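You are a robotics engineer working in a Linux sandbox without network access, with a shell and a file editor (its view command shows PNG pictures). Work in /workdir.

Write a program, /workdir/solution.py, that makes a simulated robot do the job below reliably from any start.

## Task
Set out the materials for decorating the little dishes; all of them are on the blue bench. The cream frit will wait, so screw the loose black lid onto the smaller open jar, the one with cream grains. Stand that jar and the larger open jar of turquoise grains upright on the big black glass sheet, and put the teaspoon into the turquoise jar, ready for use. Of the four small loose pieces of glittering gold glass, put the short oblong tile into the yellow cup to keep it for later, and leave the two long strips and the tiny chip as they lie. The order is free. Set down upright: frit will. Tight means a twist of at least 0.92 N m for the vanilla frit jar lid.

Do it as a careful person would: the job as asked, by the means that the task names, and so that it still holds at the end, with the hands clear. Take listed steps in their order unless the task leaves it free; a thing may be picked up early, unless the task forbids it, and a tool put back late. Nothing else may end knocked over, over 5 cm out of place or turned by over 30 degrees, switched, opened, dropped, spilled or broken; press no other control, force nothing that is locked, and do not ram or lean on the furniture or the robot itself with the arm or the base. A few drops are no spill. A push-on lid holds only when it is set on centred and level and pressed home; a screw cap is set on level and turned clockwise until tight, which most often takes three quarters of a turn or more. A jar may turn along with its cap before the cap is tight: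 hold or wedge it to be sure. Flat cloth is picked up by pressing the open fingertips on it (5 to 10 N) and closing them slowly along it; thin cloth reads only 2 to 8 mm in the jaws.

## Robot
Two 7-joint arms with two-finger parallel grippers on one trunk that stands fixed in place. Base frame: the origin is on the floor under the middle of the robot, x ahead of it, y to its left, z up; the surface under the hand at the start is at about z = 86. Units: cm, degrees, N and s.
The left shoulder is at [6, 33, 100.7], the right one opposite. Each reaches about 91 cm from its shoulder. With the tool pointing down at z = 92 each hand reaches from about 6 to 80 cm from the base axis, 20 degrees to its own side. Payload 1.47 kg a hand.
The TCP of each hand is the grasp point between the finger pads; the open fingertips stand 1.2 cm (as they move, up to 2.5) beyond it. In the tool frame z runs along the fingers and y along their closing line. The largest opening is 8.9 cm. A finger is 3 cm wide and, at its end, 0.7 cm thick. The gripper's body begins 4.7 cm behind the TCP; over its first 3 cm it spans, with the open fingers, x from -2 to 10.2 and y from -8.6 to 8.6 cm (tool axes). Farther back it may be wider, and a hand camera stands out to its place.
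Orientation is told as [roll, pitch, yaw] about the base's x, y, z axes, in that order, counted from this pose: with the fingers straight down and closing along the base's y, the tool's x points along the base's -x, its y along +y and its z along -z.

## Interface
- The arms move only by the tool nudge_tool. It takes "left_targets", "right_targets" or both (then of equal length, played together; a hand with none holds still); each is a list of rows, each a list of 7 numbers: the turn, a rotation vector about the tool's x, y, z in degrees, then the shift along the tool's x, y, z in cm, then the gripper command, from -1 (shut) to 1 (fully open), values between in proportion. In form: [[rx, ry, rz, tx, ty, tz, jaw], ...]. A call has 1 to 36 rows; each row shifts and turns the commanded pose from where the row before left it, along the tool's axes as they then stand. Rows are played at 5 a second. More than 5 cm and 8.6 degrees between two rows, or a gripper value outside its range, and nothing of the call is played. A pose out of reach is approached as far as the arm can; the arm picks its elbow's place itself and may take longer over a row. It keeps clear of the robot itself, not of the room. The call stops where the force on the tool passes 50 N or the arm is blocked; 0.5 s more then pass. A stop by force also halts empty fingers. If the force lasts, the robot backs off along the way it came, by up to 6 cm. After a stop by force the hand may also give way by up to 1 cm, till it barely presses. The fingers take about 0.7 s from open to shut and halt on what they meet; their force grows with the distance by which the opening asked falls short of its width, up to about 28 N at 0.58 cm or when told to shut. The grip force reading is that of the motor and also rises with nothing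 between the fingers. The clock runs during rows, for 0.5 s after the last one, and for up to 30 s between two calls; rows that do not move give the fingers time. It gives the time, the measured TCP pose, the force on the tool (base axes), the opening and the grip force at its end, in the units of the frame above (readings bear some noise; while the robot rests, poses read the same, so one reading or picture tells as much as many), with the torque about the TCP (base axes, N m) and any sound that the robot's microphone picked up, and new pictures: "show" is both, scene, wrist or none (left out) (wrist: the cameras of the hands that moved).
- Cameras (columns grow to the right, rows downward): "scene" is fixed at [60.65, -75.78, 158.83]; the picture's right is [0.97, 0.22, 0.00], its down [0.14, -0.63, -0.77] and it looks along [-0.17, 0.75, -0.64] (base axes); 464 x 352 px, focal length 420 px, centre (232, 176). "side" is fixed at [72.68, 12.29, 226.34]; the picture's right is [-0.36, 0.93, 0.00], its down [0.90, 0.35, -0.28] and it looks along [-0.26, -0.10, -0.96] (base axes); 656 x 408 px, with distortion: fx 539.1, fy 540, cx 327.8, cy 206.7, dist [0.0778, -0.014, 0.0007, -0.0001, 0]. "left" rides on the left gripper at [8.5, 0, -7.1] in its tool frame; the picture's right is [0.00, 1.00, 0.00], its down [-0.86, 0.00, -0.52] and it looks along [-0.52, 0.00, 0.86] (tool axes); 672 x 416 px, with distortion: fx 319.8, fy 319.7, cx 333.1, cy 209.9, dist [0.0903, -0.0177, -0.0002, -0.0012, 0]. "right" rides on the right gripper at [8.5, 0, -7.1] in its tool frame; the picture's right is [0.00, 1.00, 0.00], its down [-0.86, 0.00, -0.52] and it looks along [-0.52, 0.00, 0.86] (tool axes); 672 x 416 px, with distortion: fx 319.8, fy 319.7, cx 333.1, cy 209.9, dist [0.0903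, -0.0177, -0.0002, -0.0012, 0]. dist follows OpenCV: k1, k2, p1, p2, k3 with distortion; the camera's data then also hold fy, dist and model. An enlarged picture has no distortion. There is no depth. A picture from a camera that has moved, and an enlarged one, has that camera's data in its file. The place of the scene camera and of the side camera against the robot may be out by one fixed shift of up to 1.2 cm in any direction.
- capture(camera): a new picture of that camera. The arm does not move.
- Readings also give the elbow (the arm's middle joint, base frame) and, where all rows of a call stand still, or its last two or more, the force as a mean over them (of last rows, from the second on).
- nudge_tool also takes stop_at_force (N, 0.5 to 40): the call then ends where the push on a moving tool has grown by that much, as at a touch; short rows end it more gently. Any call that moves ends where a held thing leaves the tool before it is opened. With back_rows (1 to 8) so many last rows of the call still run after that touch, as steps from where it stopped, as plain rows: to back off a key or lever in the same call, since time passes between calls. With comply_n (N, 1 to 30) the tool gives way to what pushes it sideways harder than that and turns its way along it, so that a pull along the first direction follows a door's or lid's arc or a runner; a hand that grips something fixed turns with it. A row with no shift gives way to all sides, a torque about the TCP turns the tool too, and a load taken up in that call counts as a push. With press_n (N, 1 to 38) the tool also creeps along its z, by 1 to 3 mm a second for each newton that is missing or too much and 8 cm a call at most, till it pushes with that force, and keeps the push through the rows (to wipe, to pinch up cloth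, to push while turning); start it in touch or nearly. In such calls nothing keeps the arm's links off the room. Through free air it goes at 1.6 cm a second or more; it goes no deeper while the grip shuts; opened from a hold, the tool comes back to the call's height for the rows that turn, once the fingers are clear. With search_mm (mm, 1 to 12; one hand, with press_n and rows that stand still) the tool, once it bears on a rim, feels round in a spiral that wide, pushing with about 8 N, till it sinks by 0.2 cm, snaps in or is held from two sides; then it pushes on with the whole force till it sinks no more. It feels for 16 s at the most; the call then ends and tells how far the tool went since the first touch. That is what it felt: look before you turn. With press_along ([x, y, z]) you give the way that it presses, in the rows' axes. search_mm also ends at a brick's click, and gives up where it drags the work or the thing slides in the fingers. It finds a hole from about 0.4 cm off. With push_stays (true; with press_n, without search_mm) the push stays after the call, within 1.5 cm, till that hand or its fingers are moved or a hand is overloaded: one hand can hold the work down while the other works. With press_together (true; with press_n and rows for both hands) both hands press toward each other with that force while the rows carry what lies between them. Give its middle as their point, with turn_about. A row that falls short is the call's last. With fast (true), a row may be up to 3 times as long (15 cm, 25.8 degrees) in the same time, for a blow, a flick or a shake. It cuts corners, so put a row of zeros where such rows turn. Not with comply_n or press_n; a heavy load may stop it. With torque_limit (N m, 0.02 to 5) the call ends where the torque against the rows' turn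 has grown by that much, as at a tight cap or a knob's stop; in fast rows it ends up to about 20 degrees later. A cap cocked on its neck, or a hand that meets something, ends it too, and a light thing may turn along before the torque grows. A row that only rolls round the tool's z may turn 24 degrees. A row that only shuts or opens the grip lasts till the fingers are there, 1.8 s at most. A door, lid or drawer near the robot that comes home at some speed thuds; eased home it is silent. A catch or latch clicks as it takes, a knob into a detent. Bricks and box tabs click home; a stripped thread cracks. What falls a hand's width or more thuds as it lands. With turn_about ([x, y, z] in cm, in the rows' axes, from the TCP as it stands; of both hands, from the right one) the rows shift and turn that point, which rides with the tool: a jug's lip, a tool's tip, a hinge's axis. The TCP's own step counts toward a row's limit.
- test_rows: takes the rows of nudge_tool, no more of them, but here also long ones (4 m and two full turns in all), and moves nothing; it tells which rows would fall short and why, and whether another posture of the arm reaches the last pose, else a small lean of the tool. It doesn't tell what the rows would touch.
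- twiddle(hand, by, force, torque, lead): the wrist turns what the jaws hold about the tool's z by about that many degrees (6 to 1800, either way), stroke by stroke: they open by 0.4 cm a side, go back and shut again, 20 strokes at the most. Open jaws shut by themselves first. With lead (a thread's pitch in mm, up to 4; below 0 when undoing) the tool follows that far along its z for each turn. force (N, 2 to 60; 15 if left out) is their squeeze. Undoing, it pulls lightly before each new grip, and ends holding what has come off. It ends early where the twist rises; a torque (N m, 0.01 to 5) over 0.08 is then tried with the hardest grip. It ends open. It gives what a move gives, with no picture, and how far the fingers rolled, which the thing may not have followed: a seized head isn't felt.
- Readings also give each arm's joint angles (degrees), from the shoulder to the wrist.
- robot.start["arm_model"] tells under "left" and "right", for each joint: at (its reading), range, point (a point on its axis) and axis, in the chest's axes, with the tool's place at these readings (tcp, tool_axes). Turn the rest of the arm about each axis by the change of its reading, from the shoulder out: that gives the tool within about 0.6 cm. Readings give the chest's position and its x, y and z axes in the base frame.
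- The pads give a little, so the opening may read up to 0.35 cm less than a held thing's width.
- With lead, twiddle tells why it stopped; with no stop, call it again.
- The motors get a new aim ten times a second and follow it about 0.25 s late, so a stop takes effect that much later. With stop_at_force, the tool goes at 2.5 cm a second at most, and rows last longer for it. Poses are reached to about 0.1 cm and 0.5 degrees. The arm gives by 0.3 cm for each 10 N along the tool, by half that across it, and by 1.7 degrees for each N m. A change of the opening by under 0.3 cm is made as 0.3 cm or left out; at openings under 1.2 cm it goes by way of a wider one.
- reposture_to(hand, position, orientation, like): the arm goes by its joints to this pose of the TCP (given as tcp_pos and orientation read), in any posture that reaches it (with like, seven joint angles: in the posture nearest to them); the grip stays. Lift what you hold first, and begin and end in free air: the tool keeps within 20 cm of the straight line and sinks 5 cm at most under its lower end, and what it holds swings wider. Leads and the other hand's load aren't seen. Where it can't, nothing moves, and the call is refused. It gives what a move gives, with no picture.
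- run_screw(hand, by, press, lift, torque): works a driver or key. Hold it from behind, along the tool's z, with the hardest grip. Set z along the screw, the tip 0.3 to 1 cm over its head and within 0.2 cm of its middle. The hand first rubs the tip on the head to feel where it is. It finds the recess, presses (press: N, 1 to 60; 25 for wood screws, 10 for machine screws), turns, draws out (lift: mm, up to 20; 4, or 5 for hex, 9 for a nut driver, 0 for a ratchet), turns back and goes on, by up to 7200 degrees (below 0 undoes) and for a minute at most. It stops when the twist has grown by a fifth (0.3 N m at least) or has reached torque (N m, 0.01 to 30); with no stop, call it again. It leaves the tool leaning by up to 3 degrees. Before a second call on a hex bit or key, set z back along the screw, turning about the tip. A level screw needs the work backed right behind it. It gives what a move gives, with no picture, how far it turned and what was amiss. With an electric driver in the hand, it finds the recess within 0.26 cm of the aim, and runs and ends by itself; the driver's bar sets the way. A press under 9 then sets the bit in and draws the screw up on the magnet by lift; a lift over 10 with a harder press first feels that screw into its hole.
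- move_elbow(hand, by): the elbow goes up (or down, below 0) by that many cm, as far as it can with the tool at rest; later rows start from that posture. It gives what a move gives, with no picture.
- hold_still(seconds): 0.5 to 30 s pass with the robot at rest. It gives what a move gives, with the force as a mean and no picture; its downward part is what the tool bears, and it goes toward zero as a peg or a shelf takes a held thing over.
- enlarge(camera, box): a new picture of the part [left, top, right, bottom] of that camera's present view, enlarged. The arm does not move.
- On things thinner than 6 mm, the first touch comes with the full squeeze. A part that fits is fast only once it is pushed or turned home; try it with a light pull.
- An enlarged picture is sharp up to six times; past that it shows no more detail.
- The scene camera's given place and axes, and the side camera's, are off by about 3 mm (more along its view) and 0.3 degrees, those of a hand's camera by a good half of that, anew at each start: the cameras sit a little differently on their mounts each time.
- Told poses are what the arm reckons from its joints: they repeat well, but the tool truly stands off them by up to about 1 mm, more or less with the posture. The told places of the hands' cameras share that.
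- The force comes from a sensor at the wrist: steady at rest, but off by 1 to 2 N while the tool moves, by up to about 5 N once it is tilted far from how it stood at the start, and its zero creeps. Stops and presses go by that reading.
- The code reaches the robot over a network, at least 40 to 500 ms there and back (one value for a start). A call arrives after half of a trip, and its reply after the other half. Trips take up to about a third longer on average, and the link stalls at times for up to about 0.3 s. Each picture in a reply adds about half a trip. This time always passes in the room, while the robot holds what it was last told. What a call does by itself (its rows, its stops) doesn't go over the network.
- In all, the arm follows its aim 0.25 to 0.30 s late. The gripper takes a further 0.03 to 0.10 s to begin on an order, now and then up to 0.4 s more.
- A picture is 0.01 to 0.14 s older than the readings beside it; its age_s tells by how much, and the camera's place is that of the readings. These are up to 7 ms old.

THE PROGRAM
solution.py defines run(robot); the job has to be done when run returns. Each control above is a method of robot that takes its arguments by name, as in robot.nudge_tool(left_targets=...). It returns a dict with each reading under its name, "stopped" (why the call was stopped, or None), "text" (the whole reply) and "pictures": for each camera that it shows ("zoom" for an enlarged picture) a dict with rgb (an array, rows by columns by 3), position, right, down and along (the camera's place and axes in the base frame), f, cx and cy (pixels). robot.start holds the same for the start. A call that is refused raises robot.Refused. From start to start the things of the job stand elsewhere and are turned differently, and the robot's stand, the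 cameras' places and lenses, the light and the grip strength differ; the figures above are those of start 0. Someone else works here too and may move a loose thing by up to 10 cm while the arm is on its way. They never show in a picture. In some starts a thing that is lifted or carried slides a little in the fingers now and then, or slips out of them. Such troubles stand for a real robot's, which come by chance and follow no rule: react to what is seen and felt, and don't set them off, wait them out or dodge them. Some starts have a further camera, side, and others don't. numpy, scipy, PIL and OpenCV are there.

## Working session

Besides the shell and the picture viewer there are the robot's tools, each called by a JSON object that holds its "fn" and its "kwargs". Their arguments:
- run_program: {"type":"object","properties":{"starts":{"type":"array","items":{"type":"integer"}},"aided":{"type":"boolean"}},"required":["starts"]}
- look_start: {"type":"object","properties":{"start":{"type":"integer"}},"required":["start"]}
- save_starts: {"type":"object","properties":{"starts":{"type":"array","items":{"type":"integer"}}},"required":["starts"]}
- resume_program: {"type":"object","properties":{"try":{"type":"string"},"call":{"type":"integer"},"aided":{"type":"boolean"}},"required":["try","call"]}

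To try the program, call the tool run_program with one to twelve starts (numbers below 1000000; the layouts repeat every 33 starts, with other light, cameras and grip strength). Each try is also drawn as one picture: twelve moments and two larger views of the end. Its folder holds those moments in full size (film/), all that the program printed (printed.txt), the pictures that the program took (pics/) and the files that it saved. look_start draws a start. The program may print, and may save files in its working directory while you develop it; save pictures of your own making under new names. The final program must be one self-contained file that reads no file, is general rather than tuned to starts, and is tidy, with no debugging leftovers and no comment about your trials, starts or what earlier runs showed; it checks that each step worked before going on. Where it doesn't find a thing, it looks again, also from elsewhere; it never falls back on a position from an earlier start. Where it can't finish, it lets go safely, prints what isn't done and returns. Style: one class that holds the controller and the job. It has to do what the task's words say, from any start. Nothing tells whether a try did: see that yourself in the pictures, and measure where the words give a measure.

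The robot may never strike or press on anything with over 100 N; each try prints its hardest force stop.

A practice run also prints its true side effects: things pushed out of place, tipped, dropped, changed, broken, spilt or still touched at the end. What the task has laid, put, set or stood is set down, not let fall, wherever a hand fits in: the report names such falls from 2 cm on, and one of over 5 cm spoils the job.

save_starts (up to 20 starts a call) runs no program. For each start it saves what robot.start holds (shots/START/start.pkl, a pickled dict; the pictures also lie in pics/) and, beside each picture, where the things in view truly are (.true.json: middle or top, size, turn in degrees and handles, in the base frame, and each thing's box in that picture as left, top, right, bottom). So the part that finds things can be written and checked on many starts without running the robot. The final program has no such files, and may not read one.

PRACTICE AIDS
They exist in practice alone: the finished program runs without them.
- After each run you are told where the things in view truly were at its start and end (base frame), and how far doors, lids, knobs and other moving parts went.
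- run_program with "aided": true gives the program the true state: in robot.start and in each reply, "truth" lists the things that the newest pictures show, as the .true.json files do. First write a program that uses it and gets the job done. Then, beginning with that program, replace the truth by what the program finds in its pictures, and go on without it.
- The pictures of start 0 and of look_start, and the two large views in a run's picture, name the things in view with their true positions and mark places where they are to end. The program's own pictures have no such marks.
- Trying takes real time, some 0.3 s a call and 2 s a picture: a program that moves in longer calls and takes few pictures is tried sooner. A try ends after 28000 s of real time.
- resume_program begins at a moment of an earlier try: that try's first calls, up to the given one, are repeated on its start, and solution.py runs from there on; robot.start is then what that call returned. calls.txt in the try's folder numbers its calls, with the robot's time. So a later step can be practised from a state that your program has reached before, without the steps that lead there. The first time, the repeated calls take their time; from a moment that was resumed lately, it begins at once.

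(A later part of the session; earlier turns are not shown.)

```bash
cd /workdir; cat src/a_head.py src/b_motion.py
```

```text
"""Set out the frit jars, the teaspoon and the gold tile for decorating the dishes."""
import contextlib
import functools
import itertools

import cv2
import numpy as np
from scipy.ndimage import gaussian_filter1d
from scipy.optimize import minimize
from scipy.spatial.transform import Rotation

UP = np.array([0.0, 0.0, 1.0])
FINGERS_DOWN = np.diag([-1.0, 1.0, -1.0])
SIDE = {"left": 1, "right": -1}
SHOULDER = np.array([6.0, 33.0, 100.7])
OPEN = 8.87
WRIST_RANGE = 160.0
FOLDED, STRETCHED = 13.0, 64.6
BENCH = 86.0
GLASS = 0.3
WORK_AREA = (22.0, 82.0, -72.0, 76.0)
TIGHT, AIMED_TWIST = 0.92, 1.15
SWERVES = (0, 4, -4, 8, -8, 12, -12, 16, -16)

# Stances of the left hand (x, y, z, heading), mirrored for the right; the last one is out of the other's way.
VIEWPOINTS = [(35, 12, 127, 180), (45, 18, 122, -90), (58, 14, 113, 0), (36, 62, 120, 135)]

# The right hand holds the jar from the side; it changes into and out of that posture at a place in free air.
HOLDING_POSTURE = [46, 13, -30, 141, 104, 81, -151]
HOLDING_LEAN, HOLDING_HEIGHT = 85.0, 5.4
FREE_AIR = (40, -15, 114)

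# Sizes in cm. "circle" is the radius and height of the edge or collar ring that marks the thing,
# "grip" the height of the TCP over its foot and the width that the fingers meet there.
ROUND = {
    "cup": dict(radius=3.4, height=5.5, circle=(3.38, 5.5)),
    "lid": dict(radius=3.35, height=1.6, circle=(3.28, 1.6), grip=(2.2, 6.7)),
    "turquoise jar": dict(radius=4.0, height=11.0, circle=(3.41, 9.25), ring=1, grip=(11.4, 6.6)),
    "cream jar": dict(radius=3.7, height=9.0, circle=(3.12, 7.2), ring=-1),
    "closed jar": dict(radius=3.7, height=9.4, circle=(3.28, 9.4), grip=(9.7, 6.7)),
}
THREAD_PITCH = 0.4
TILE_LENGTH, TILE_WIDTH = 2.8, 1.8
SPOON_LENGTH, SPOON_WIDTH = 14.0, 0.8
SPOON_OUTLINE = ([-7.0, -6.7, -5.5, -3.0, 0.0, 2.0, 2.5, 3.3, 4.5, 5.8, 6.6, 7.0],
                 [0.1, 0.42, 0.46, 0.36, 0.22, 0.22, 0.7, 1.25, 1.45, 1.2, 0.7, 0.2])


def unit(heading):
    """Level unit vector toward a heading in degrees."""
    return np.array([np.cos(np.radians(heading)), np.sin(np.radians(heading)), 0.0])


def at(place, z):
    return np.array([place[0], place[1], z], float)


def apart(a, b):
    """Level distance between two places."""
    return float(np.hypot(a[0] - b[0], a[1] - b[1]))


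def wrap(angle):
    return (angle + 180.0) % 360.0 - 180.0


def aim(heading, lean=0.0):
    """Tool axes with the camera toward heading and the fingers leaning to the camera's side."""
    return Rotation.from_euler("yz", [lean, heading + 180.0], degrees=True).as_matrix() @ FINGERS_DOWN


def outward(hand, place):
    """The heading from a hand's shoulder to a place: the middle of the wrist's range there."""
    return np.degrees(np.arctan2(place[1] - SHOULDER[1] * SIDE[hand], place[0] - SHOULDER[0]))


def stance(hand, position, heading, lean=0.0):
    """A pose as x, y, z, heading and lean, the heading counted so that the wrist can turn from one to another."""
    middle = outward(hand, position)
    return np.array([*position, middle + wrap(heading - middle), lean], float)


def stretch(hand, place):
    """Level distance from a hand's shoulder to a place."""
    return apart(place, SHOULDER * [1, SIDE[hand], 1])


def arm_length(hand, pose):
    """How far the wrist is from the shoulder at a stance."""
    fingers = aim(*pose[3:])[:, 2]
    arm = pose[:3] - 24.7 * fingers - SHOULDER * [1, SIDE[hand], 1]
    return np.hypot(arm @ fingers, np.linalg.norm(np.cross(arm, fingers)) - 7.6)


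def arm_allows(hand, pose, margin=0.0, wrist=WRIST_RANGE):
    """Whether the wrist can turn to a stance, and the arm fold or stretch to it."""
    return abs(pose[3] - outward(hand, pose)) <= wrist and FOLDED + margin < arm_length(hand, pose) < STRETCHED - margin


def in_reach(hand, pose, most=99.0):
    """The stance itself or, where the arm cannot stretch to it, the nearest one toward the shoulder."""
    while stretch(hand, pose) > (30 if arm_length(hand, pose) > STRETCHED - 0.6 else most):
        pose = pose - np.array([*0.2 * unit(outward(hand, pose)), 0, 0])
    return pose


def between(start, end, step, turn=7.5):
    """Stances from after start up to end, at most step cm and turn degrees apart."""
    change = abs(end - start)
    count = int(np.ceil(max(np.linalg.norm(change[:3]) / step, change[3:].sum() / turn, 1)))
    return list(np.linspace(start, end, count + 1)[1:])


def raised(pose, by):
    return pose + np.array([0, 0, by, 0, 0])


def astride(hand, thing, reach=0.0, turn=0.0, lean=0.0):
    """The stance with the fingertips on the bench on both sides of a flat thing, that far along it from its middle."""
    heading = thing["heading"] + turn
    toe = aim(heading, lean) @ [-1.5 * np.sign(lean), 0, tip_reach(2.5)]
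    return stance(hand, at(thing["place"], BENCH) + reach * unit(thing["heading"]) - toe, heading, lean)


def tip_reach(width):
    """How far the fingertips stand beyond the TCP at an opening."""
    return float(np.interp(width, [0, 2.5, 3.5, 5, 6.7, 7.4, OPEN], [2.45, 2.47, 2.42, 2.27, 1.91, 1.7, 1.18]))


def hand_boxes(width):
    """The hand as boxes (x0, x1, y0, y1, z0, z1) in the tool frame: the fingers first, then the rest."""
    half, tip = width / 2, tip_reach(width)
    finger = [(-1.5, 1.5, half, half + 0.75, tip - 2.0, tip),
              (-1.5, 1.5, half, half + 1.5, tip - 5.0, tip - 2.0),
              (-1.0, 1.0, half, half / 2 + 6.4, -7.7, tip - 5.0)]
    mirrored = [(a, b, -d, -c, e, f) for a, b, c, d, e, f in finger]
    return finger + mirrored + [(-2.2, 2.2, -5.2, 5.2, -8.0, -4.7), (-3.8, 3.8, -5.2, 5.2, -15.0, -8.0),
                                (7.0, 10.7, -1.4, 1.4, -9.3, -5.6), (3.8, 7.0, -0.6, 0.6, -12.0, -8.0),
                                (-5.5, -3.8, -2.0, 2.0, -12.0, -8.0), (-4.3, 4.3, -4.3, 4.3, -29.0, -15.0)]


def box_points(box, spacing=1.6):
    axes = [np.linspace(lo, hi, int(np.ceil((hi - lo) / spacing)) + 1) for lo, hi in zip(box[::2], box[1::2])]
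    return np.array(list(itertools.product(*axes)))


@functools.lru_cache
def hand_points(width):
    return np.vstack([box_points(box) for box in hand_boxes(width)])


def project(view, points):
    """Pixel columns and rows of points in the base frame; far outside the picture where there are none."""
    rel = np.asarray(points, np.float32) - np.float32(view["position"])
    depth = rel @ np.float32(view["along"])
    scale = 1 / np.maximum(depth, 0.5)
    x, y = rel @ np.float32(view["right"]) * scale, rel @ np.float32(view["down"]) * scale
    unseen = (depth < 0.5) | (x * x + y * y > 3.0)
    k1, k2, p1, p2, k3 = (float(k) for k in view.get("dist", np.zeros(5)))
    r2 = np.minimum(x * x + y * y, 3.0)
    gain = 1 + r2 * (k1 + r2 * (k2 + r2 * k3))
    u = view["cx"] + view["f"] * (x * gain + 2 * p1 * x * y + p2 * (r2 + 2 * x * x))
    v = view["cy"] + view.get("fy", view["f"]) * (y * gain + 2 * p2 * x * y + p1 * (r2 + 2 * y * y))
    return np.where(unseen, -99, u).astype(np.float32), np.where(unseen, -99, v).astype(np.float32)


def sample(view, image, points):
    """Values of an image of this view at a two-dimensional array of points; zero outside it."""
    return cv2.remap(np.asarray(image, np.float32), *project(view, points), cv2.INTER_LINEAR)


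def level_grid(area, step, z):
    """Points of a level plane, rows along x and columns along y."""
    xs, ys = np.meshgrid(np.arange(area[0], area[1], step), np.arange(area[2], area[3], step), indexing="ij")
    return np.dstack([xs, ys, np.full_like(xs, z)]).astype(np.float32)


def around(place, reach):
    return (place[0] - reach, place[0] + reach, place[1] - reach, place[1] + reach)


def offsets(reach, step):
    """The x and y of a square kernel's cells."""
    line = np.arange(-round(reach / step), round(reach / step) + 1) * step
    return np.meshgrid(line, line, indexing="ij")


def beyond_tile(along, across):
    """How far points, counted from the tile's middle, lie outside its outline."""
    return np.maximum(abs(along) - TILE_LENGTH / 2, abs(across) - TILE_WIDTH / 2)


def mean_under(image, kernel):
    kernel = np.asarray(kernel, np.float32)
    return cv2.filter2D(image, -1, kernel / kernel.sum(), borderType=cv2.BORDER_CONSTANT)


def ramp(value, low, high):
    return np.clip((value - low) / (high - low), 0.0, 1.0)


class FritSetter:
    """Drives both arms, finds the things with the hand cameras and does the job step by step.

    A step that goes wrong raises an error; the hands are then freed and the step is tried again.
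    """

    def __init__(self, robot):
        self.robot = robot
        self.reading = robot.start
        self.aimed = {hand: self.pose(hand) for hand in SIDE}
        self.opening = dict.fromkeys(SIDE, OPEN)
        self.held = dict.fromkeys(SIDE)
        self.usual_posture = {hand: list(robot.start[hand + "_joint angles"]) for hand in SIDE}
        self.bench_colour = {}
        self.camera_error = {}
        self.things = {}
        self.sheet = None
        self.seen_as = dict.fromkeys(("sheet", "bench", "gold"), False)
        self.loose = {"tile", "cup", "turquoise jar", "spoon", "lid", "cream jar"}
        self.missed = set()
        self.awkward = []
        self.twist = 0.0
        self.done = set()

    # ---------------------------------------------------------------- moving

    def pose(self, hand):
        turn = Rotation.from_euler("xyz", self.reading[hand + "_orientation"], degrees=True)
        return np.array(self.reading[hand + "_tcp_pos"], float), turn.as_matrix() @ FINGERS_DOWN

    def width(self, hand):
        return self.reading[hand + "_gripper_width"]

    def wrench(self, hand):
        return np.array([self.reading[hand + "_wrist_force"], self.reading[hand + "_moment"]], float)

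    def now(self, hand):
        """The stance that the hand was last sent to."""
        position, axes = self.aimed[hand]
        heading = np.degrees(np.arctan2(axes[1, 1], axes[0, 1])) + 90
        wrist = outward(hand, position) + SIDE[hand] * self.reading[hand + "_joint angles"][6]
        lean = np.degrees(np.arctan2(axes[:, 2] @ unit(heading), -axes[2, 2]))
        return np.array([*position, wrist + wrap(heading - wrist), lean])

    def play(self, hand, stances, **stops):
        """Go through the stances, one a row, while they are in reach. Gives True if a touch or a twist stopped the hand."""
        for first in range(0, len(stances), 36):
            frames = [self.aimed[hand], *((pose[:3], aim(*pose[3:])) for pose in stances[first:first + 36])]
            rows = [[*Rotation.from_matrix(axes.T @ next_axes).as_rotvec(degrees=True), *(axes.T @ (next_position - position)),
                     2 * self.opening[hand] / OPEN - 1] for (position, axes), (next_position, next_axes) in zip(frames, frames[1:])]
            self.reading = self.robot.nudge_tool(**{hand + "_targets": np.round(rows, 5).tolist()}, **stops)
            self.aimed[hand] = frames[-1]
            stopped, short = bool(self.reading["stopped"]), "out of reach" in self.reading["text"]
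            if stopped:
                self.aimed = {side: self.pose(side) for side in SIDE}
            elif short:
                self.reading = self.robot.hold_still(seconds=0.5)
                self.aimed[hand] = self.pose(hand)
            self.check_hold(hand)
            if stopped or short:
                return stopped
        return False

    def move(self, hand, *corners, step=3.5, **stops):
        """Go straight from corner to corner, with a short rest at each; nothing may stop the hand."""
        corners, stances = [self.now(hand), *corners], []
        for start, end in zip(corners, corners[1:]):
            if abs(end - start).max() > 0.01:
                stances += [in_reach(hand, pose) for pose in between(start, end, step)[:-1]] + [end, end]
        if self.play(hand, stances, **stops):
            raise RuntimeError(f"the {hand} hand was stopped: {self.reading['stopped']}")
        position, axes = self.pose(hand)
        turn = Rotation.from_matrix(axes.T @ aim(*corners[-1][3:])).magnitude()
        if np.linalg.norm(position - corners[-1][:3]) > 1.0 or np.degrees(turn) > 4:
            self.aimed[hand] = (position, axes)
            raise RuntimeError(f"the {hand} hand fell short of its aim")

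    def rest(self, hand, rows=2):
        self.play(hand, [self.now(hand)] * rows)

    def set_jaws(self, hand, opening):
        if opening != self.opening[hand]:
            self.opening[hand] = opening
            self.rest(hand)

    def touch_down(self, hand, depth, force=3.0, step=0.15):
        """Sink until something is met, and give the height of the TCP there; None if nothing is."""
        start = self.now(hand)
        met = self.play(hand, between(start, raised(start, -depth), step), stop_at_force=force)
        return self.pose(hand)[0][2] if met else None

    def reposture(self, hand, pose, like):
        angles = Rotation.from_matrix(aim(*pose[3:]) @ FINGERS_DOWN).as_euler("xyz", degrees=True)
        self.reading = self.robot.reposture_to(hand=hand, position=pose[:3].tolist(), orientation=angles.tolist(), like=like)
        self.aimed[hand] = self.pose(hand)

    def lift_elbow(self, hand):
        """Raise an elbow that has swung aside: reaching out from there would wind up the shoulder."""
        if abs(self.reading[hand + "_joint angles"][2]) > 30:
            self.reading = self.robot.move_elbow(hand=hand, by=20)
            self.check_hold(hand)

    def unwind(self, hand):
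        """Where the shoulder has wound up toward the end of its range, turn it back, high over the bench."""
        pose, joints = self.now(hand), self.reading[hand + "_joint angles"]
        if max(abs(joints[0]), abs(joints[2])) > 110:
            high = in_reach(hand, raised(pose, max(BENCH + 32 - pose[2], 0)), 45.0)
            self.fly(hand, high)
            with contextlib.suppress(self.robot.Refused):
                self.reposture(hand, high, [*self.usual_posture[hand][:6], joints[6]])
            self.check_hold(hand)
            self.fly(hand, pose)

    def obstacles(self, ignored):
        """Upright cylinders (x, y, radius, top) around the things that have been seen."""
        cylinders = []
        for name, thing in self.things.items():
            if name in ignored:
                continue
            if name == "spoon":
                cylinders += [(*(thing["place"] + along * unit(thing["heading"])[:2]), 1.6, BENCH + 1.4)
                              for along in np.linspace(-5.6, 5.6, 6)]
            elif name == "turquoise jar" and "spoon" not in self.things:
                cylinders.append((*thing["place"], 5.0, BENCH + 16.5))
            elif name in ROUND:
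                cylinders.append((*thing["place"], ROUND[name]["radius"], BENCH + GLASS + ROUND[name]["height"]))
        return cylinders

    def room(self, hand, stances, opening=None, ignored=()):
        """The least gap that the hand and its load leave to the things at these stances."""
        points = hand_points(round(self.width(hand) if opening is None else opening, 1))
        if self.held[hand]:
            points = np.vstack([points, self.held[hand]["points"]])
            ignored = (*ignored, self.held[hand]["name"])
        points = np.vstack([pose[:3] + points @ aim(*pose[3:]).T for pose in stances])
        return min((np.maximum(np.hypot(points[:, 0] - x, points[:, 1] - y) - radius, points[:, 2] - top).min()
                    for x, y, radius, top in self.obstacles(ignored)), default=99.0)

    def roomiest(self, hand, choices, opening=None, ignored=(), liked=None):
        """Of several lists of stances, the one that leaves room and whose heading is nearest to the liked one."""
        if not choices:
            raise RuntimeError(f"the {hand} arm cannot take the stance that is needed")
        liked = self.now(hand)[3] if liked is None else liked
        return max(choices, key=lambda stances: min(self.room(hand, stances, opening, ignored), 2.0)
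                   - 0.002 * abs(stances[0][3] - liked))

    def need_room(self, hand, pose, name):
        if self.room(hand, [pose], ignored=(name,)) < 0.2:
            raise RuntimeError(f"there is no room for the {hand} hand at the {name}")

    def fly(self, hand, end, swerves=(0,), **pace):
        """Rise as far as needed to pass the things, cross over to a stance and sink to it."""
        start = self.now(hand)
        if stretch(hand, end) > stretch(hand, start) + 5:
            self.lift_elbow(hand)
        lowest = max(min(start[2], end[2]), 0 if self.held[hand] or apart(start, end) < 6 else BENCH + 16)
        aside = np.array([start[1] - end[1], end[0] - start[0], 0, 0, 0]) / max(apart(start, end), 1)
        for level, swerve, share in itertools.product(lowest + np.arange(0, 24, 1.5), swerves, (0.5, 0.25, 0.75)):
            first, last = (in_reach(hand, raised(pose, level - pose[2])) if level > pose[2] else pose for pose in (start, end))
            corners = [first, first + share * (last - first) + swerve * aside, last] if swerve else [first, last]
            if (not swerve and share != 0.5) or (swerve and not 32 < corners[1][0] < 64):
                continue
            way = [pose for a, b in zip(corners, corners[1:]) for pose in between(a, b, 2.0, 15)]
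            if self.room(hand, way) > min(1.2, self.room(hand, [first, last]) - 0.1) > 0.3:
                return self.move(hand, *corners, end, **pace)
        raise RuntimeError(f"there is no clear way for the {hand} hand")

    def skim(self, hand, name, gap):
        """Carry the load low toward a thing while the way is clear, and stop that far from it."""
        start, place = self.now(hand), self.things[name]["place"]
        way = between(start, np.array([*place, *start[2:]]), 1.0)
        clear = list(itertools.takewhile(lambda pose: apart(pose, place) > gap and self.room(hand, [pose]) > 2.5
                                         and arm_allows(hand, pose), way))
        if clear:
            self.lift_elbow(hand)
            self.move(hand, clear[-1], step=1.0)

    def to_viewpoint(self, hand, viewpoint):
        x, y, z, heading = viewpoint
        self.fly(hand, stance(hand, (x, y * SIDE[hand], z), heading * SIDE[hand]))
        if not self.held[hand]:
            self.unwind(hand)

    def take_turn(self, hand):
        """Get the other hand out of this one's way."""
        self.to_viewpoint("left" if hand == "right" else "right", VIEWPOINTS[-1])

    # ---------------------------------------------------------------- holding

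    def gripping(self, hand):
        return self.reading[hand + "_grasp_force"] > 2.5

    def grasp(self, hand, name, width, points, opening=0.0):
        """Close the fingers on a thing of this width; points outline it in the tool frame."""
        self.set_jaws(hand, opening)
        self.rest(hand, 1)
        if abs(self.width(hand) - width) > 0.45 or not self.gripping(hand):
            self.set_jaws(hand, min(max(self.width(hand), width) + 0.6, OPEN))
            self.things.pop(name, None)
            self.missed.add(name)
            raise RuntimeError(f"the fingers missed the {name}")
        self.held[hand] = dict(name=name, width=self.width(hand), points=np.array(points), low=self.now(hand))

    def land(self, hand, name, pose):
        """Come down softly until the fingertips touch at a flat thing."""
        self.need_room(hand, pose, name)
        self.move(hand, raised(pose, 6.0), raised(pose, 1.6), step=1.2)
        self.rest(hand, 3)
        if (self.touch_down(hand, 2.4) or 99) > pose[2] + 0.75:
            raise RuntimeError(f"the fingers did not get down to the {name}")

    def pinch(self, hand, name, pose, width, length, opening=0.0):
        """Set the fingertips down beside a flat thing, close them on it and lift it a little."""
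        self.land(hand, name, pose)
        thing, (position, axes) = self.things[name], self.pose(hand)
        outline = at(thing["place"], BENCH + 0.8) + np.linspace(-0.5, 0.5, 8)[:, None] * length * unit(thing["heading"])
        self.grasp(hand, name, width, (outline - position) @ axes, opening)
        self.move(hand, raised(self.now(hand), 1.8), step=0.6)

    def check_hold(self, hand):
        """See that the load is still held as it was taken, and note the last low stance, where it can be set down."""
        held, pose = self.held[hand], self.now(hand)
        if held and pose[2] < held["low"][2] + 2.5:
            held["low"] = raised(pose, held["low"][2] - pose[2])
        if held and (self.width(hand) < held["width"] - 0.4 or not self.gripping(hand)):
            self.things.pop(held["name"], None)
            self.reading = self.robot.hold_still(seconds=1.0)
            held["width"] = self.width(hand)
            if held["width"] > 0.15 and self.gripping(hand):
                raise RuntimeError(f"the {held['name']} slid in the fingers")
            self.held[hand] = None
            raise RuntimeError(f"the {held['name']} slipped out of the fingers")

    def release(self, hand, play=1.2):
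        self.held[hand] = None
        self.set_jaws(hand, min(self.width(hand) + play, OPEN))

    def set_down(self, hand):
        """Set what the hand holds down where it was last carried low."""
        held = self.held[hand]
        height = self.now(hand)[2] - held["low"][2]
        if height > 2.5:
            self.fly(hand, raised(held["low"], height), step=2.0)
        self.touch_down(hand, height + 1.0, step=0.3)
        self.release(hand, 0.6)
        self.things.pop(held["name"], None)

    def free_hands(self):
        """After a setback: set down what is held and draw both hands up clear of everything."""
        for hand in SIDE:
            for action in (self.set_down, self.set_down, self.withdraw, self.withdraw):
                try:
                    if action == self.withdraw or self.held[hand]:
                        action(hand)
                except Exception as trouble:
                    print(f"While freeing the {hand} hand: {trouble}")

    def withdraw(self, hand):
        """Let go, lift the hand clear and bring it back to pointing down."""
        if self.held[hand]:
            self.touch_down(hand, self.now(hand)[2] - BENCH, step=0.3)
        if self.gripping(hand) or self.opening[hand] < self.width(hand) - 0.2:
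            self.release(hand)
        start = self.now(hand)
        if start[4] > 70:
            self.take_turn(hand)
            self.set_jaws(hand, OPEN)
            back = start - np.array([*5 * unit(start[3]), 0, 0]) * (start[2] < BENCH + 12)
            self.move(hand, back, raised(back, BENCH + 24 - back[2]), stance(hand, FREE_AIR, 90, HOLDING_LEAN), step=2.5)
            self.reposture(hand, stance(hand, (36, -24, BENCH + 34), 130), self.usual_posture[hand])
        elif start[2] < BENCH + 20.5:
            self.move(hand, raised(start, 2.0), in_reach(hand, raised(start, max(BENCH + 21 - start[2], 2.0))), step=2.5)
```

```bash
cd /workdir; cat src/c_vision.py
```

```text
    # ---------------------------------------------------------------- seeing

    def develop(self, hand, picture):
        """Add to a hand camera's picture its colours, taken against the blue of the bench, and where the fingers are."""
        view = dict(picture)
        rgb = cv2.GaussianBlur(np.float32(picture["rgb"]), (0, 0), 0.7) + 8
        blue = (rgb[..., 2] > 1.15 * rgb[..., :2].max(axis=2)) & (rgb[..., 2] > 60)
        if hand not in self.bench_colour or blue.mean() > 0.3:
            self.bench_colour[hand] = np.median(rgb[blue] if blue.any() else rgb.reshape(-1, 3), axis=0)
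        view["colour"] = rgb / self.bench_colour[hand]
        red, green, light = np.moveaxis(np.log(view["colour"]), 2, 0)
        red, green = red - light, green - light
        grain = np.sqrt(cv2.blur((light - cv2.blur(light, (7, 7))) ** 2, (5, 5)))
        view["not bench"] = ramp(np.maximum(red, green), 0.12, 0.38)
        view["yellow"] = ramp(red, 1.05, 1.5)
        shine = view["colour"][..., 0] - 1.9 * view["colour"][..., 2]
        brightest = np.maximum(cv2.dilate(cv2.blur(shine, (3, 3)), np.ones((7, 7))), 0.25)
        view["gold"] = ramp(shine / brightest, 0.25, 0.65) * view["yellow"]
        view["turquoise"] = ramp(green - red, 0.1, 0.25) * ramp(green, 0.25, 0.4)
        view["cream"] = ramp(red, 0.55, 0.7) * ramp(red, 1.4, 1.1) * ramp(light, -1.6, -1.3) * ramp(grain, 0.04, 0.09)
        view["plain dark"] = (ramp(abs(red - 0.5), 0.3, 0.2) * ramp(light, -0.2, -0.4) * ramp(grain, 0.12, 0.06))
        view["black"] = ramp(light, -1.0, -1.3) * ramp(red, 1.3, 1.0)
        view["free"] = np.ones(red.shape, np.float32)
        position, axes = self.pose(hand)
        for box in hand_boxes(self.width(hand))[:6]:
            grown = np.array(box) + np.tile([-0.25, 0.25], 3)
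            pixels = np.column_stack(project(view, position + box_points(grown, 0.8) @ axes.T))
            pixels = pixels[pixels[:, 1] > 0]
            if len(pixels) > 2:
                cv2.fillConvexPoly(view["free"], cv2.convexHull(np.int32(pixels)), 0.0)
        view["position"] = np.array(view["position"]) - axes[:, :2] @ self.camera_error.get(hand, np.zeros(2))
        return view

    def on_sheet(self, place, margin=0.0):
        return self.sheet is not None and cv2.pointPolygonTest(self.sheet, tuple(map(float, place)), True) > margin

    def foot_height(self, name):
        """The height of what a thing stands on: the sheet if it was last seen there, else the bench."""
        return BENCH + GLASS * (name in self.things and self.on_sheet(self.things[name]["place"]))

    def bare_ground(self, view, ground):
        """Places where the black "sheet" or the "bench" shows in this view or earlier ones, and how far around it is bare."""
        step = 0.3
        grid = level_grid(WORK_AREA, step, BENCH + GLASS)
        seen = sample(view, (view["black"] if ground == "sheet" else 1 - view["not bench"]) * view["free"], grid) > 0.5
        for *place, radius, top in self.obstacles(()):
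            scale = (view["position"][2] - BENCH) / (view["position"][2] - top)
            hidden = view["position"][:2] + scale * (place - view["position"][:2])
            seen &= np.linalg.norm(grid[..., :2] - hidden, axis=2) > scale * radius
        self.seen_as[ground] |= seen
        self.seen_as["gold"] |= sample(view, view["gold"], grid) > 0.3
        bare = cv2.morphologyEx(np.uint8(self.seen_as[ground]), cv2.MORPH_CLOSE, np.ones((4, 4)))
        _, labels, stats, _ = cv2.connectedComponentsWithStats(cv2.morphologyEx(bare, cv2.MORPH_OPEN, np.ones((9, 9))))
        sizes = stats[:, cv2.CC_STAT_AREA] * (np.minimum(stats[:, 2], stats[:, 3]) * step > 10.5)
        sizes[0] = 0
        if sizes.max() * step ** 2 < 250:
            return np.zeros((0, 2)), np.zeros(0)
        bare = labels == sizes.argmax()
        if ground == "sheet":
            self.sheet = cv2.convexHull(np.vstack([grid[bare, :2], *([] if self.sheet is None else self.sheet)]))
        bare &= cv2.dilate(np.uint8(self.seen_as["gold"]), np.ones((9, 9))) == 0
        reach = cv2.distanceTransform(np.pad(np.uint8(bare), 1), cv2.DIST_L2, 5)[1:-1, 1:-1] * step
        return np.float64(grid[bare][:, :2]), reach[bare]

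    @staticmethod
    def gold_gaps(tile):
        """Cells counted along and across the tile, and the distance from each to the other pieces of gold glass."""
        along, across = offsets(6.0, 0.05)
        points = (at(tile["place"] + tile["shift"], BENCH + 2 * GLASS) + along[..., None] * unit(tile["heading"])
                  + across[..., None] * unit(tile["heading"] + 90))
        others = (sample(tile["view"], tile["view"]["gold"], points) > 0.5) & (beyond_tile(along, across) > 0.15)
        return along, across, cv2.distanceTransform(np.uint8(~others), cv2.DIST_L2, 5) * 0.05

    def clear_of_gold(self, tile, opening):
        """The shift along the tile that keeps the fingers off the other pieces, and the gap that they leave there."""
        along, across, gap = self.gold_gaps(tile)
        track = (abs(across) > TILE_WIDTH / 2) & (abs(across) < opening / 2 + 0.75)
        gaps = {shift: min(gap[track & (abs(along - shift) < 1.5)].min(), 0.5) for shift in np.linspace(-1.0, 1.0, 21)}
        best = max(gaps, key=lambda shift: gaps[shift] - 0.1 * abs(shift))
        return best * unit(tile["heading"]), gaps[best]

    def way_from_gold(self, tile):
        """The level direction in which the tile gets clear of the other pieces soonest."""
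        along, across, gap = self.gold_gaps(tile)

        def clearance(turn):
            shifts = np.outer([0.6, 1.2, 1.8, 2.4], unit(turn)[:2])
            return sum(min(gap[beyond_tile(along - x, across - y) < 0].min(), 2.0) for x, y in shifts)

        return unit(tile["heading"] + max(range(0, 360, 15), key=clearance))

    @staticmethod
    def shows_tile_in(cup):
        """Whether the cup's plain floor shows the edges and the glitter of something that lies on it."""
        x, y = offsets(1.9, 0.1)
        floor = at(cup["place"], BENCH + 0.5) + np.dstack([x, y, 0 * x])
        red = np.log(sample(cup["view"], cup["view"]["colour"][..., 0], floor) + 0.01)
        detail = cv2.GaussianBlur(red, (0, 0), 0.8) - cv2.GaussianBlur(red, (0, 0), 3.0)
        return np.percentile(abs(detail[np.hypot(x, y) < 1.9]), 92) > 0.052

    @staticmethod
    def shows_handle_in(jar):
        """Whether the two edges of a handle lean out over the jar's rim, on the side away from the camera."""
        view = jar["view"]
        colour = np.log(view["colour"] + 0.1)
        along, across = np.meshgrid(np.arange(1.0, 3.9, 0.05), np.arange(-0.6, 0.61, 0.05), indexing="ij")
        away = np.degrees(np.arctan2(*(jar["place"] - view["position"][:2])[::-1]))
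        for heading in away + np.arange(-48, 49, 3):
            rim = at(jar["place"], BENCH + GLASS + ROUND["turquoise jar"]["height"]) + 2.8 * unit(heading)
            points = rim + along[..., None] * (0.31 * unit(heading) + 0.95 * UP) + across[..., None] * unit(heading + 90)
            strip = gaussian_filter1d(sample(view, colour, points), 3, axis=0)
            lengthwise, crosswise = ((slope ** 2).sum(axis=2) for slope in np.gradient(strip, axis=(0, 1)))
            edge = ((crosswise - 4 * lengthwise) / (crosswise + 4 * lengthwise + 0.001)).mean(axis=0)
            if min(edge[across[0] < -0.2].max(), edge[across[0] > 0.2].max()) > 0.45:
                return True
        return False

    def find(self, view, name, area=WORK_AREA):
        """Where this view shows the named thing, as a dict with its "place" and the "score" of the match; else None."""
        if name == "tile":
            return self.find_tile(view, area)
        if name == "spoon":
            return self.find_spoon(view, area)
        return self.find_round(view, name, area)

    def find_round(self, view, name, area):
        """Search for the thing's circle where the colours suit it, then fit the circle."""
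        step = 0.15
        radius, height = ROUND[name]["circle"]
        area = np.array(area) + [-7, 7, -7, 7]
        grid = level_grid(area, step, self.foot_height(name) + height)
        x, y = offsets(6.0, step)
        distance = np.hypot(x, y) + 1e-6

        def share(colour, z, inner, outer):
            plane = level_grid(area, step, self.foot_height(name) + z)
            part = (distance > inner) & (distance < outer)
            seen = mean_under(sample(view, view["free"], plane), part)
            return mean_under(sample(view, view[colour] * view["free"], plane), part) / np.maximum(seen, 0.5)

        if name == "cup":
            suits = ramp(share("yellow", height, 0, 3.0), 0.55, 0.85)
        elif name == "turquoise jar":
            suits = ramp(share("turquoise", 4.0, 0, 3.5), 0.04, 0.2)
        elif name == "cream jar":
            suits = ramp(share("cream", 3.0, 0, 3.2), 0.12, 0.4) * ramp(share("plain dark", 9.4, 0, 3.0), 0.7, 0.5)
        elif name == "closed jar":
            suits = ramp(share("plain dark", height, 0, 2.8), 0.55, 0.8) * ramp(share("cream", 2.5, 0, 3.6), 0.01, 0.05)
        else:
            suits = ramp(share("plain dark", height, 0, 2.8), 0.55, 0.8) * ramp(share("plain dark", height, 4.3, 5.5), 0.6, 0.35)
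        flat = cv2.GaussianBlur(sample(view, np.log(view["colour"] + 0.2), grid), (0, 0), 0.7)
        free = cv2.erode(sample(view, view["free"], grid), np.ones((5, 5))) > 0.99
        along_x, along_y = np.gradient(flat, axis=(0, 1))
        tensor = [(along_x * along_x).sum(2), (along_x * along_y).sum(2), (along_y * along_y).sum(2)]
        weight = free / (tensor[0] + tensor[2] + 0.004)
        band = abs(distance - radius) < (0.25 if "ring" in ROUND[name] else 0.15)
        roundness = sum(cv2.filter2D(np.float32(part * weight), -1, np.float32(band * turn / distance ** 2 / band.sum()))
                        for part, turn in zip(tensor, (x * x - y * y, 4 * x * y, y * y - x * x)))
        score = (roundness * suits)[40:-40, 40:-40].copy()
        for _ in range(3):
            row, column = np.unravel_index(score.argmax(), score.shape)
            if score[row, column] < 0.12:
                break
            found = self.fit_circle(view, name, grid[row + 40, column + 40])
            if found:
                return dict(found, score=found["score"] * float(suits[row + 40, column + 40]))
            score[max(row - 5, 0):row + 6, max(column - 5, 0):column + 6] = 0
        return None

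    def fit_circle(self, view, name, centre, least=0.5):
        """Fit the thing's circle near a centre; None unless that share of it is seen.

        The camera may sit a little higher or lower than it is told to, so a smaller and a larger circle are tried too.
        """
        radius, ring = ROUND[name]["circle"][0], ROUND[name].get("ring")
        play = 0.6 * radius / (view["position"][2] - centre[2])
        fits = {size: self.fit_rays(view, centre, radius + size * play, ring) for size in (0, 1, -1)}
        best = max(fits, key=lambda size: fits[size]["score"] - 0.06 * abs(size))
        return fits[best] if fits[best]["score"] >= least else None

    @staticmethod
    def fit_rays(view, centre, radius, ring):
        """Move a circle onto the edge, or the bright or dark ring, that rays from its centre meet."""
        rays = np.array([unit(angle) for angle in range(0, 360, 4)])
        step = 0.02
        steps = np.arange(-45, 46) * step
        centre, design = np.array(centre, float), np.column_stack([rays[:, :2], np.ones(len(rays))])
        for window in (0.45, 0.3, 0.2):
            points = centre + rays[:, None] * (radius + steps)[None, :, None]
            lines = gaussian_filter1d(sample(view, view["colour"], points), 2.0, axis=1)
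            lines = gaussian_filter1d(lines, 0.7, axis=0, mode="wrap")
            if ring:
                line = ring * (lines[..., 0] - 0.35 * lines[..., 2])
                response = line - (np.roll(line, 16, axis=1) + np.roll(line, -16, axis=1)) / 2
                response = gaussian_filter1d(response, 3.0, axis=1)
            else:
                response = np.linalg.norm(np.roll(lines, 5, axis=1) - np.roll(lines, -5, axis=1), axis=2) / 2
            inside = abs(steps) <= window
            peak = response[:, inside].argmax(axis=1)
            miss = steps[inside][peak]
            usable = ((response[:, inside].max(axis=1) > 0.035) & (abs(miss) < window - step)
                      & (sample(view, view["free"], points[:, 30:61]).min(axis=1) > 0.99))
            fit = np.zeros(3)
            for scale in (0.4, 0.25, 0.15, 0.12, 0.12):
                weight = usable * np.maximum(1 - ((miss - design @ fit) / scale) ** 2, 0) ** 2
                fit = np.linalg.solve(design.T * weight @ design + np.diag([0.1, 0.1, 6.0]), design.T * weight @ miss)
            centre[:2] += fit[:2]
        share = float(np.mean(usable & (abs(miss - design @ fit) < 0.12)))
        return dict(place=centre[:2], score=share if abs(fit[2]) < 0.17 else 0.0)

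    def find_spoon(self, view, area):
        """Look for the spoon as something that is not bench, and on the black sheet as something bright."""
        matches = [self.match_spoon(view, area, view["not bench"])]
        if self.sheet is not None:
            (x0, y0), (x1, y1) = self.sheet.min(axis=(0, 1)) - 5, self.sheet.max(axis=(0, 1)) + 5
            area = (max(area[0], x0), min(area[1], x1), max(area[2], y0), min(area[3], y1))
            if area[0] < area[1] and area[2] < area[3]:
                centimetre = view["f"] / (view["position"][2] - BENCH)
                light = np.uint8(np.clip(150 + 50 * np.log(view["colour"][..., 1]), 0, 255))
                bright = ramp(cv2.subtract(light, cv2.medianBlur(light, 2 * int(3.2 * centimetre) + 1)) / 50, 0.3, 0.6)
                bright = cv2.morphologyEx(np.float32(bright), cv2.MORPH_CLOSE, np.ones((int(0.7 * centimetre),) * 2))
                sheet = cv2.medianBlur(np.uint8(255 * view["not bench"]), 2 * int(3.2 * centimetre) + 1) > 128
                matches.append(self.match_spoon(view, area, np.where(sheet, bright, view["not bench"])))
        return max(filter(None, matches), key=lambda match: match["score"], default=None)

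    @staticmethod
    def match_spoon(view, area, odd):
        """Match the spoon's outline against what is odd in the view; "heading" points from the handle to the bowl."""
        def outline(along, across):
            half = np.interp(along, *SPOON_OUTLINE, left=-9, right=-9)
            beyond = np.maximum(abs(across) - np.maximum(half, 0), abs(along) - SPOON_LENGTH / 2)
            inner = abs(across) < np.maximum(half - 0.1, 0.15 * (half > 0))
            return inner & (along < 2.2), inner & (along >= 2.2), (beyond > 0.5) & (beyond < 1.3)

        step = 0.25
        grid = level_grid(np.array(area) + [-9, 9, -9, 9], step, BENCH + 0.7)
        steel = odd * (1 - view["yellow"]) * view["free"]
        other = odd * view["free"] + 0.4 * (1 - view["free"])
        flat, beside = sample(view, steel, grid), sample(view, other, grid)
        x, y = offsets(8.5, step)
        best = (0.0, None, None)
        for heading in range(0, 360, 6):
            c, s, _ = unit(heading)
            handle, bowl, margin = outline(x * c + y * s, y * c - x * s)
            score = np.minimum(mean_under(flat, handle) + 0.15, mean_under(flat, bowl)) - 1.5 * mean_under(beside, margin)
            cell = np.unravel_index(score.argmax(), score.shape)
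            if score[cell] > best[0]:
                best = (score[cell], grid[cell], heading)
        if best[0] < 0.3:
            return None
        along, across = np.meshgrid(np.arange(-8.4, 8.5, 0.1), np.arange(-2.8, 2.85, 0.1), indexing="ij")
        handle, bowl, margin = outline(along, across)
        beyond = ~(handle | bowl) & (abs(across) < np.interp(along, *SPOON_OUTLINE) + 0.6) & (abs(along) < 7.7)
        height = np.interp(along, [-7, -5, 2, 7], [0.2, 0.3, 1.1, 1.1])

        def cover(pose, image=steel):
            points = (at(pose, BENCH) + along[..., None] * unit(pose[2]) + across[..., None] * unit(pose[2] + 90)
                      + height[..., None] * UP)
            return sample(view, image, points)

        start = np.array([*best[1][:2], best[2]], float)
        weights = 2.0 * handle + bowl - beyond
        pose = minimize(lambda p: -(cover(p) * weights).sum(), start, method="Nelder-Mead",
                        options=dict(initial_simplex=start + np.vstack([np.zeros(3), np.diag([0.3, 0.3, 3])]),
                                     xatol=0.02, fatol=0.5)).x
        seen = cover(pose)
        score = min(seen[handle].mean() + 0.15, seen[bowl].mean()) - 1.5 * cover(pose, other)[margin].mean()
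        return dict(place=pose[:2], heading=wrap(pose[2]), score=float(score)) if score > 0.45 else None

    def find_tile(self, view, area):
        """Match a gold oblong of the tile's size that has little gold about it; "heading" is along its length."""
        step, top = 0.1, BENCH + 2 * GLASS
        gold = view["gold"] * view["free"]
        coarse = level_grid(area, 0.4, top)
        x, y = offsets(3.2, 0.4)
        flat = sample(view, gold, coarse)
        likely = mean_under(flat, np.hypot(x, y) < 1.0) - mean_under(flat, abs(np.hypot(x, y) - 2.6) < 0.6)
        x, y = offsets(2.5, step)
        best = (0.0, None, None)
        for _ in range(4):
            row, column = np.unravel_index(likely.argmax(), likely.shape)
            if likely[row, column] < 0.25:
                break
            likely[max(row - 4, 0):row + 5, max(column - 4, 0):column + 5] = 0
            grid = level_grid(around(coarse[row, column], 5.0), step, top)
            flat = sample(view, gold, grid)
            for heading in range(0, 180, 6):
                c, s, _ = unit(heading)
                out = beyond_tile(x * c + y * s, y * c - x * s)
                score = (mean_under(flat, out < -0.1) - mean_under(flat, (out > 0.2) & (out < 0.7)))[25:-25, 25:-25]
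                cell = np.unravel_index(score.argmax(), score.shape)
                if score[cell] > best[0]:
                    best = (score[cell], grid[25:-25, 25:-25][cell], heading)
        if best[0] < 0.62:
            return None
        along, across = offsets(2.0, 0.04)
        weights = -np.tanh(beyond_tile(along, across) / 0.06) * (abs(beyond_tile(along, across)) < 0.3)

        def cover(pose):
            return sample(view, gold, at(pose, top) + along[..., None] * unit(pose[2]) + across[..., None] * unit(pose[2] + 90))

        start = np.array([*best[1][:2], best[2]], float)
        pose = minimize(lambda p: -(cover(p) * weights).sum(), start, method="Nelder-Mead",
                        options=dict(initial_simplex=start + np.vstack([np.zeros(3), np.diag([0.1, 0.1, 3])]),
                                     xatol=0.005, fatol=0.1)).x
        return dict(place=pose[:2], heading=wrap(pose[2]), score=float(best[0]))
```

```bash
cd /workdir; sed -n 1,235p src/d_job.py
```

```text
    # ---------------------------------------------------------------- finding

    def look(self, hand):
        return self.develop(hand, self.robot.capture(camera=hand)["pictures"][hand])

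    def note(self, views, reach=None):
        """Update the places of the loose things that these views show well; give the names of those."""
        seen = set()
        for name in sorted(self.loose - {held["name"] for held in self.held.values() if held}):
            area = WORK_AREA
            if reach is not None:
                if name not in self.things or name == "tile" or apart(self.things[name]["place"], reach) > 26:
                    continue
                area = around(self.things[name]["place"], 11)
            least = 0.66 if name == "spoon" else 0.55
            sightings = [found for view in views if (found := self.find(view, name, area)) and found["score"] > least]
            if sightings:
                self.things[name] = max(sightings, key=lambda found: found["score"])
                seen.add(name)
        return seen

    def surveys(self, hand, first=0):
        """Look over the bench from one viewpoint after another, giving each view and what it showed."""
        for viewpoint in np.roll(VIEWPOINTS, -first, axis=0):
            self.to_viewpoint(hand, viewpoint)
            view = self.look(hand)
            yield view, self.note([view])

    def known(self, hand, name, first=0):
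        """Where a thing was last seen; if it has gone from there, search for it."""
        if name not in self.things and not any(name in seen for _, seen in self.surveys(hand, first)):
            raise RuntimeError(f"the {name} is nowhere to be seen")
        return self.things[name]

    def sight(self, hand, name, heading, height, stand_off):
        """Look at a thing from close above the place where it was; give where it is, or None if it has gone."""
        place = self.things[name]["place"]
        pose = stance(hand, at(place, BENCH + height) - stand_off * unit(heading), heading)
        while self.room(hand, [pose]) < 1.0:
            pose = raised(pose, 1.0)
        self.fly(hand, in_reach(hand, pose))
        if stretch(hand, pose) > 48:
            self.unwind(hand)
        view = self.look(hand)
        self.note([view], reach=place)
        found = self.find(view, name, around(place, 12))
        if found is None or found["score"] < (0.68 if name == "tile" else 0.5):
            self.things.pop(name)
            return None
        self.things[name] = found
        return dict(found, view=view, axes=self.pose(hand)[1][:2, :2]) if apart(found["place"], place) < 1.2 else None

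    def locate(self, hand, name, heading_for, height, twice=False, stand_off=0.0):
        """Hover at a thing until a picture confirms its place, ending at the heading that heading_for(thing) gives.

        Looking twice, from opposite sides, also measures the error of the hand's camera.
        """
        for attempt in range(6):
            thing = self.known(hand, name, attempt)
            heading = heading_for(thing)
            first = None
            if twice:
                turn = wrap(heading - outward(hand, thing["place"]))
                opposite = heading - np.copysign(min(180, abs(turn) + WRIST_RANGE), turn)
                first = self.sight(hand, name, opposite, height, stand_off)
                if first is None:
                    continue
                heading = heading_for(first) if "heading" in first else heading
            found = self.sight(hand, name, heading, height, stand_off)
            if found is None or ("heading" in found and abs(wrap(heading_for(found) - heading)) > 8):
                continue
            if first:
                change = found["axes"] - first["axes"]
                if abs(np.linalg.det(change)) < 2:
                    continue
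                error = np.linalg.solve(change, found["place"] - first["place"])
                self.camera_error[hand] = self.camera_error.get(hand, 0) + error
                found["shift"] = found["axes"] @ error
                self.things[name]["place"] = found["place"] = found["place"] - found["shift"]
            return found
        raise RuntimeError(f"the place of the {name} could not be confirmed")

    def upright_choices(self, hand, positions):
        """For each heading that the arm allows at all these positions, the stances with the fingers down."""
        headings = outward(hand, positions[0]) + np.arange(-150, 151, 10)
        choices = [[np.array([*position, heading, 0.0]) for position in positions] for heading in headings]
        return [poses for poses in choices if all(arm_allows(hand, pose) for pose in poses)]

    def free_spots(self, hand, name, ground, radius):
        """Places in reach on the bare sheet or bench where a thing of this radius can stand, each with its margin."""
        for view, _ in self.surveys(hand):
            places, reach = self.bare_ground(view, ground)
            margin = reach - radius
            for x, y, size, top in self.obstacles((name,)):
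                gap = np.hypot(*(places - [x, y]).T) - size - radius
                margin = np.minimum(margin, gap - (3.5 if top > BENCH + 8 else 0.5))
            spots = [(place, gap) for place, gap in zip(places, margin)
                     if gap > 0.8 and arm_allows(hand, stance(hand, at(place, BENCH + 14), 0), 0.6)]
            if spots:
                return spots
        return []

    def bench_spot(self, hand, name, radius, suits):
        """The free place in the near part of the bench that is closest to a thing and suits."""
        start = self.things[name]["place"]
        places = [place for place, _ in self.free_spots(hand, name, "bench", radius)[::7] if 30 < place[0] < 52]
        spot = next(filter(suits, sorted(places, key=lambda place: apart(place, start))), None)
        if spot is None:
            raise RuntimeError(f"no better place for the {name} was found")
        return spot

    # ---------------------------------------------------------------- the job

    def roomiest_grip(self, hand, name, grips):
        """Of these grips (reach, turn, lean) on a flat thing, the stance of the one that has most room."""
        choices = [[astride(hand, self.things[name], *grip)] for grip in grips]
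        choices = [poses for poses in choices if arm_allows(hand, poses[0])] or choices
        return self.roomiest(hand, choices, ignored=(name,), liked=outward(hand, choices[0][0]) + 60 * SIDE[hand])[0]

    def make_room(self, hand, name, wanted, grips, width, length):
        """Take a flat thing by one of these grips and lay it down where the hand can take the wanted stance."""
        def suits(place):
            pose = wanted + [*(place - self.things[name]["place"]), 0, 0, 0]
            return arm_allows(hand, pose, 3.0) and self.room(hand, [pose], ignored=(name,)) > 2.0

        spot = self.bench_spot(hand, name, length / 2, suits)
        self.set_jaws(hand, width + 1.2)
        thing = self.locate(hand, name, lambda _: self.roomiest_grip(hand, name, grips)[3], 14.0)
        self.pinch(hand, name, self.roomiest_grip(hand, name, grips), width, length, max(width - 0.8, 0))
        self.fly(hand, self.now(hand) + [*(spot - thing["place"]), 0, 0, 0], SWERVES, step=1.0)
        self.touch_down(hand, 3.0)
        self.release(hand, 0.6)
        self.things[name]["place"] = spot

    def tile_is_kept(self, hand):
        cup = self.locate(hand, "cup", lambda _: self.now(hand)[3], 16.0, stand_off=4.0)
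        if self.shows_tile_in(cup):
            self.loose.discard("tile")
            self.things.pop("tile", None)
        return "tile" not in self.loose

    def draw_tile_clear(self, hand, pose, way):
        """Press the shut fingertips on the tile and slide it along a way."""
        self.set_jaws(hand, 0.0)
        self.land(hand, "tile", pose + [*(0.3 * way + GLASS * UP), 0, 0])
        start = self.now(hand)
        self.play(hand, [start] * 3 + between(start, start + [*2.5 * way, 0, 0], 0.2), press_n=4.0)
        self.aimed[hand] = self.pose(hand)
        self.move(hand, raised(self.now(hand), 2.0), step=0.5)
        self.things["tile"]["place"] += 2.5 * way[:2]
        self.missed.discard("tile")

    def take_tile(self, hand):
        """Pick up the tile by its long sides; give how far along it the fingers stand from its middle."""
        lengthwise, crosswise = [(0, 0), (0, 180)], [(0, 90), (0, -90)]
        for _ in range(3):
            self.set_jaws(hand, TILE_WIDTH + 0.55)
            tile = self.locate(hand, "tile", lambda _: self.roomiest_grip(hand, "tile", lengthwise)[3], 11.0, twice=True)
            middle = self.roomiest_grip(hand, "tile", lengthwise)
            shift, gap = self.clear_of_gold(tile, self.width(hand))
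            pose = middle + [*shift, 0, 0]
            if self.room(hand, [pose], ignored=("tile",)) < 0.3:
                self.make_room(hand, "tile", pose, crosswise, TILE_LENGTH, TILE_LENGTH)
            elif gap < 0.12 or "tile" in self.missed:
                self.draw_tile_clear(hand, middle, self.way_from_gold(tile))
            else:
                self.pinch(hand, "tile", pose, TILE_WIDTH, TILE_LENGTH, TILE_WIDTH - 0.3)
                return shift @ unit(pose[3])
        raise RuntimeError("there is no room at the tile")

    def keep_tile(self, hand="left"):
        """Put the gold tile into the yellow cup."""
        self.take_turn(hand)
        self.set_jaws(hand, TILE_WIDTH + 0.55)
        if not {"tile", "cup"} <= self.things.keys() and self.tile_is_kept(hand):
            return

        def over_cup(cup):
            return self.roomiest(hand, self.upright_choices(hand, [at(cup["place"], BENCH + 4.0)]), ignored=("cup",))[0][3]

        along = self.take_tile(hand)
        self.skim(hand, "cup", 11.0)
        cup = self.locate(hand, "cup", over_cup, 9.5, stand_off=4.0)
        heading = self.now(hand)[3]
        pose = stance(hand, at(cup["place"], BENCH + 4.1) + 0.2 * along * unit(heading), heading)
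        self.need_room(hand, pose, "cup")
        self.move(hand, raised(pose, 4.9), step=1.5)
        if self.touch_down(hand, 4.9, force=2.0, step=0.4):
            if self.now(hand)[2] > pose[2] + 0.4:
                raise RuntimeError("the tile did not get down into the cup")
            self.move(hand, raised(self.now(hand), 0.3))
        self.release(hand, 0.4)
        self.things.pop("tile")
        self.move(hand, raised(self.now(hand), 1.0), step=0.5)
        self.set_jaws(hand, 1.3)
        self.withdraw(hand)
        if not self.tile_is_kept(hand):
            raise RuntimeError("the tile is not seen in the cup")

    def take_round(self, hand, name, spot=None, liked=None, twice=False):
        """Take a lid or a jar from above, at a heading that also suits the spot where it is to go."""
        shape = ROUND[name]
        height, width = shape["grip"]
        opening = min(width + 1.8, OPEN)

        def heading_for(thing):
            positions = [at(place, BENCH + height) for place in (thing["place"], spot) if place is not None]
            return self.roomiest(hand, self.upright_choices(hand, positions), opening, (name,), liked)[0][3]

        self.set_jaws(hand, opening)
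        thing = self.locate(hand, name, heading_for, shape["circle"][1] + 10, twice or hand not in self.camera_error)
        pose = stance(hand, at(thing["place"], self.foot_height(name) + height), self.now(hand)[3])
        self.need_room(hand, pose, name)
        self.move(hand, raised(pose, 2.6), step=1.0)
        self.move(hand, pose, step=0.4, stop_at_force=4.0)
        outline = [shape["radius"] * unit(angle) + z * UP for angle in range(0, 360, 20)
                   for z in np.linspace(height - shape["height"], height, 4)]
        self.grasp(hand, name, width, outline)
        position, axes = self.pose(hand)
        return (at(thing["place"], position[2]) - position) @ axes[:, 0]

    def carry(self, hand, name, spot):
        """Take a jar, carry it low around whatever is in the way, and set it down upright."""
        self.take_round(hand, name, spot)
        lifted = raised(self.now(hand), 1.8)
        self.move(hand, lifted, step=0.6)
        self.fly(hand, np.array([*spot, *lifted[2:]]), SWERVES, step=0.6, stop_at_force=6.0)
        if self.touch_down(hand, 2.6, force=4.0) is None:
            raise RuntimeError(f"the {name} did not come to stand")
        self.things[name]["place"] = self.pose(hand)[0][:2]
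        self.release(hand, 1.8)

    def stands_on_sheet(self, name):
        return name in self.things and self.on_sheet(self.things[name]["place"], ROUND[name]["radius"] - 0.3)
```

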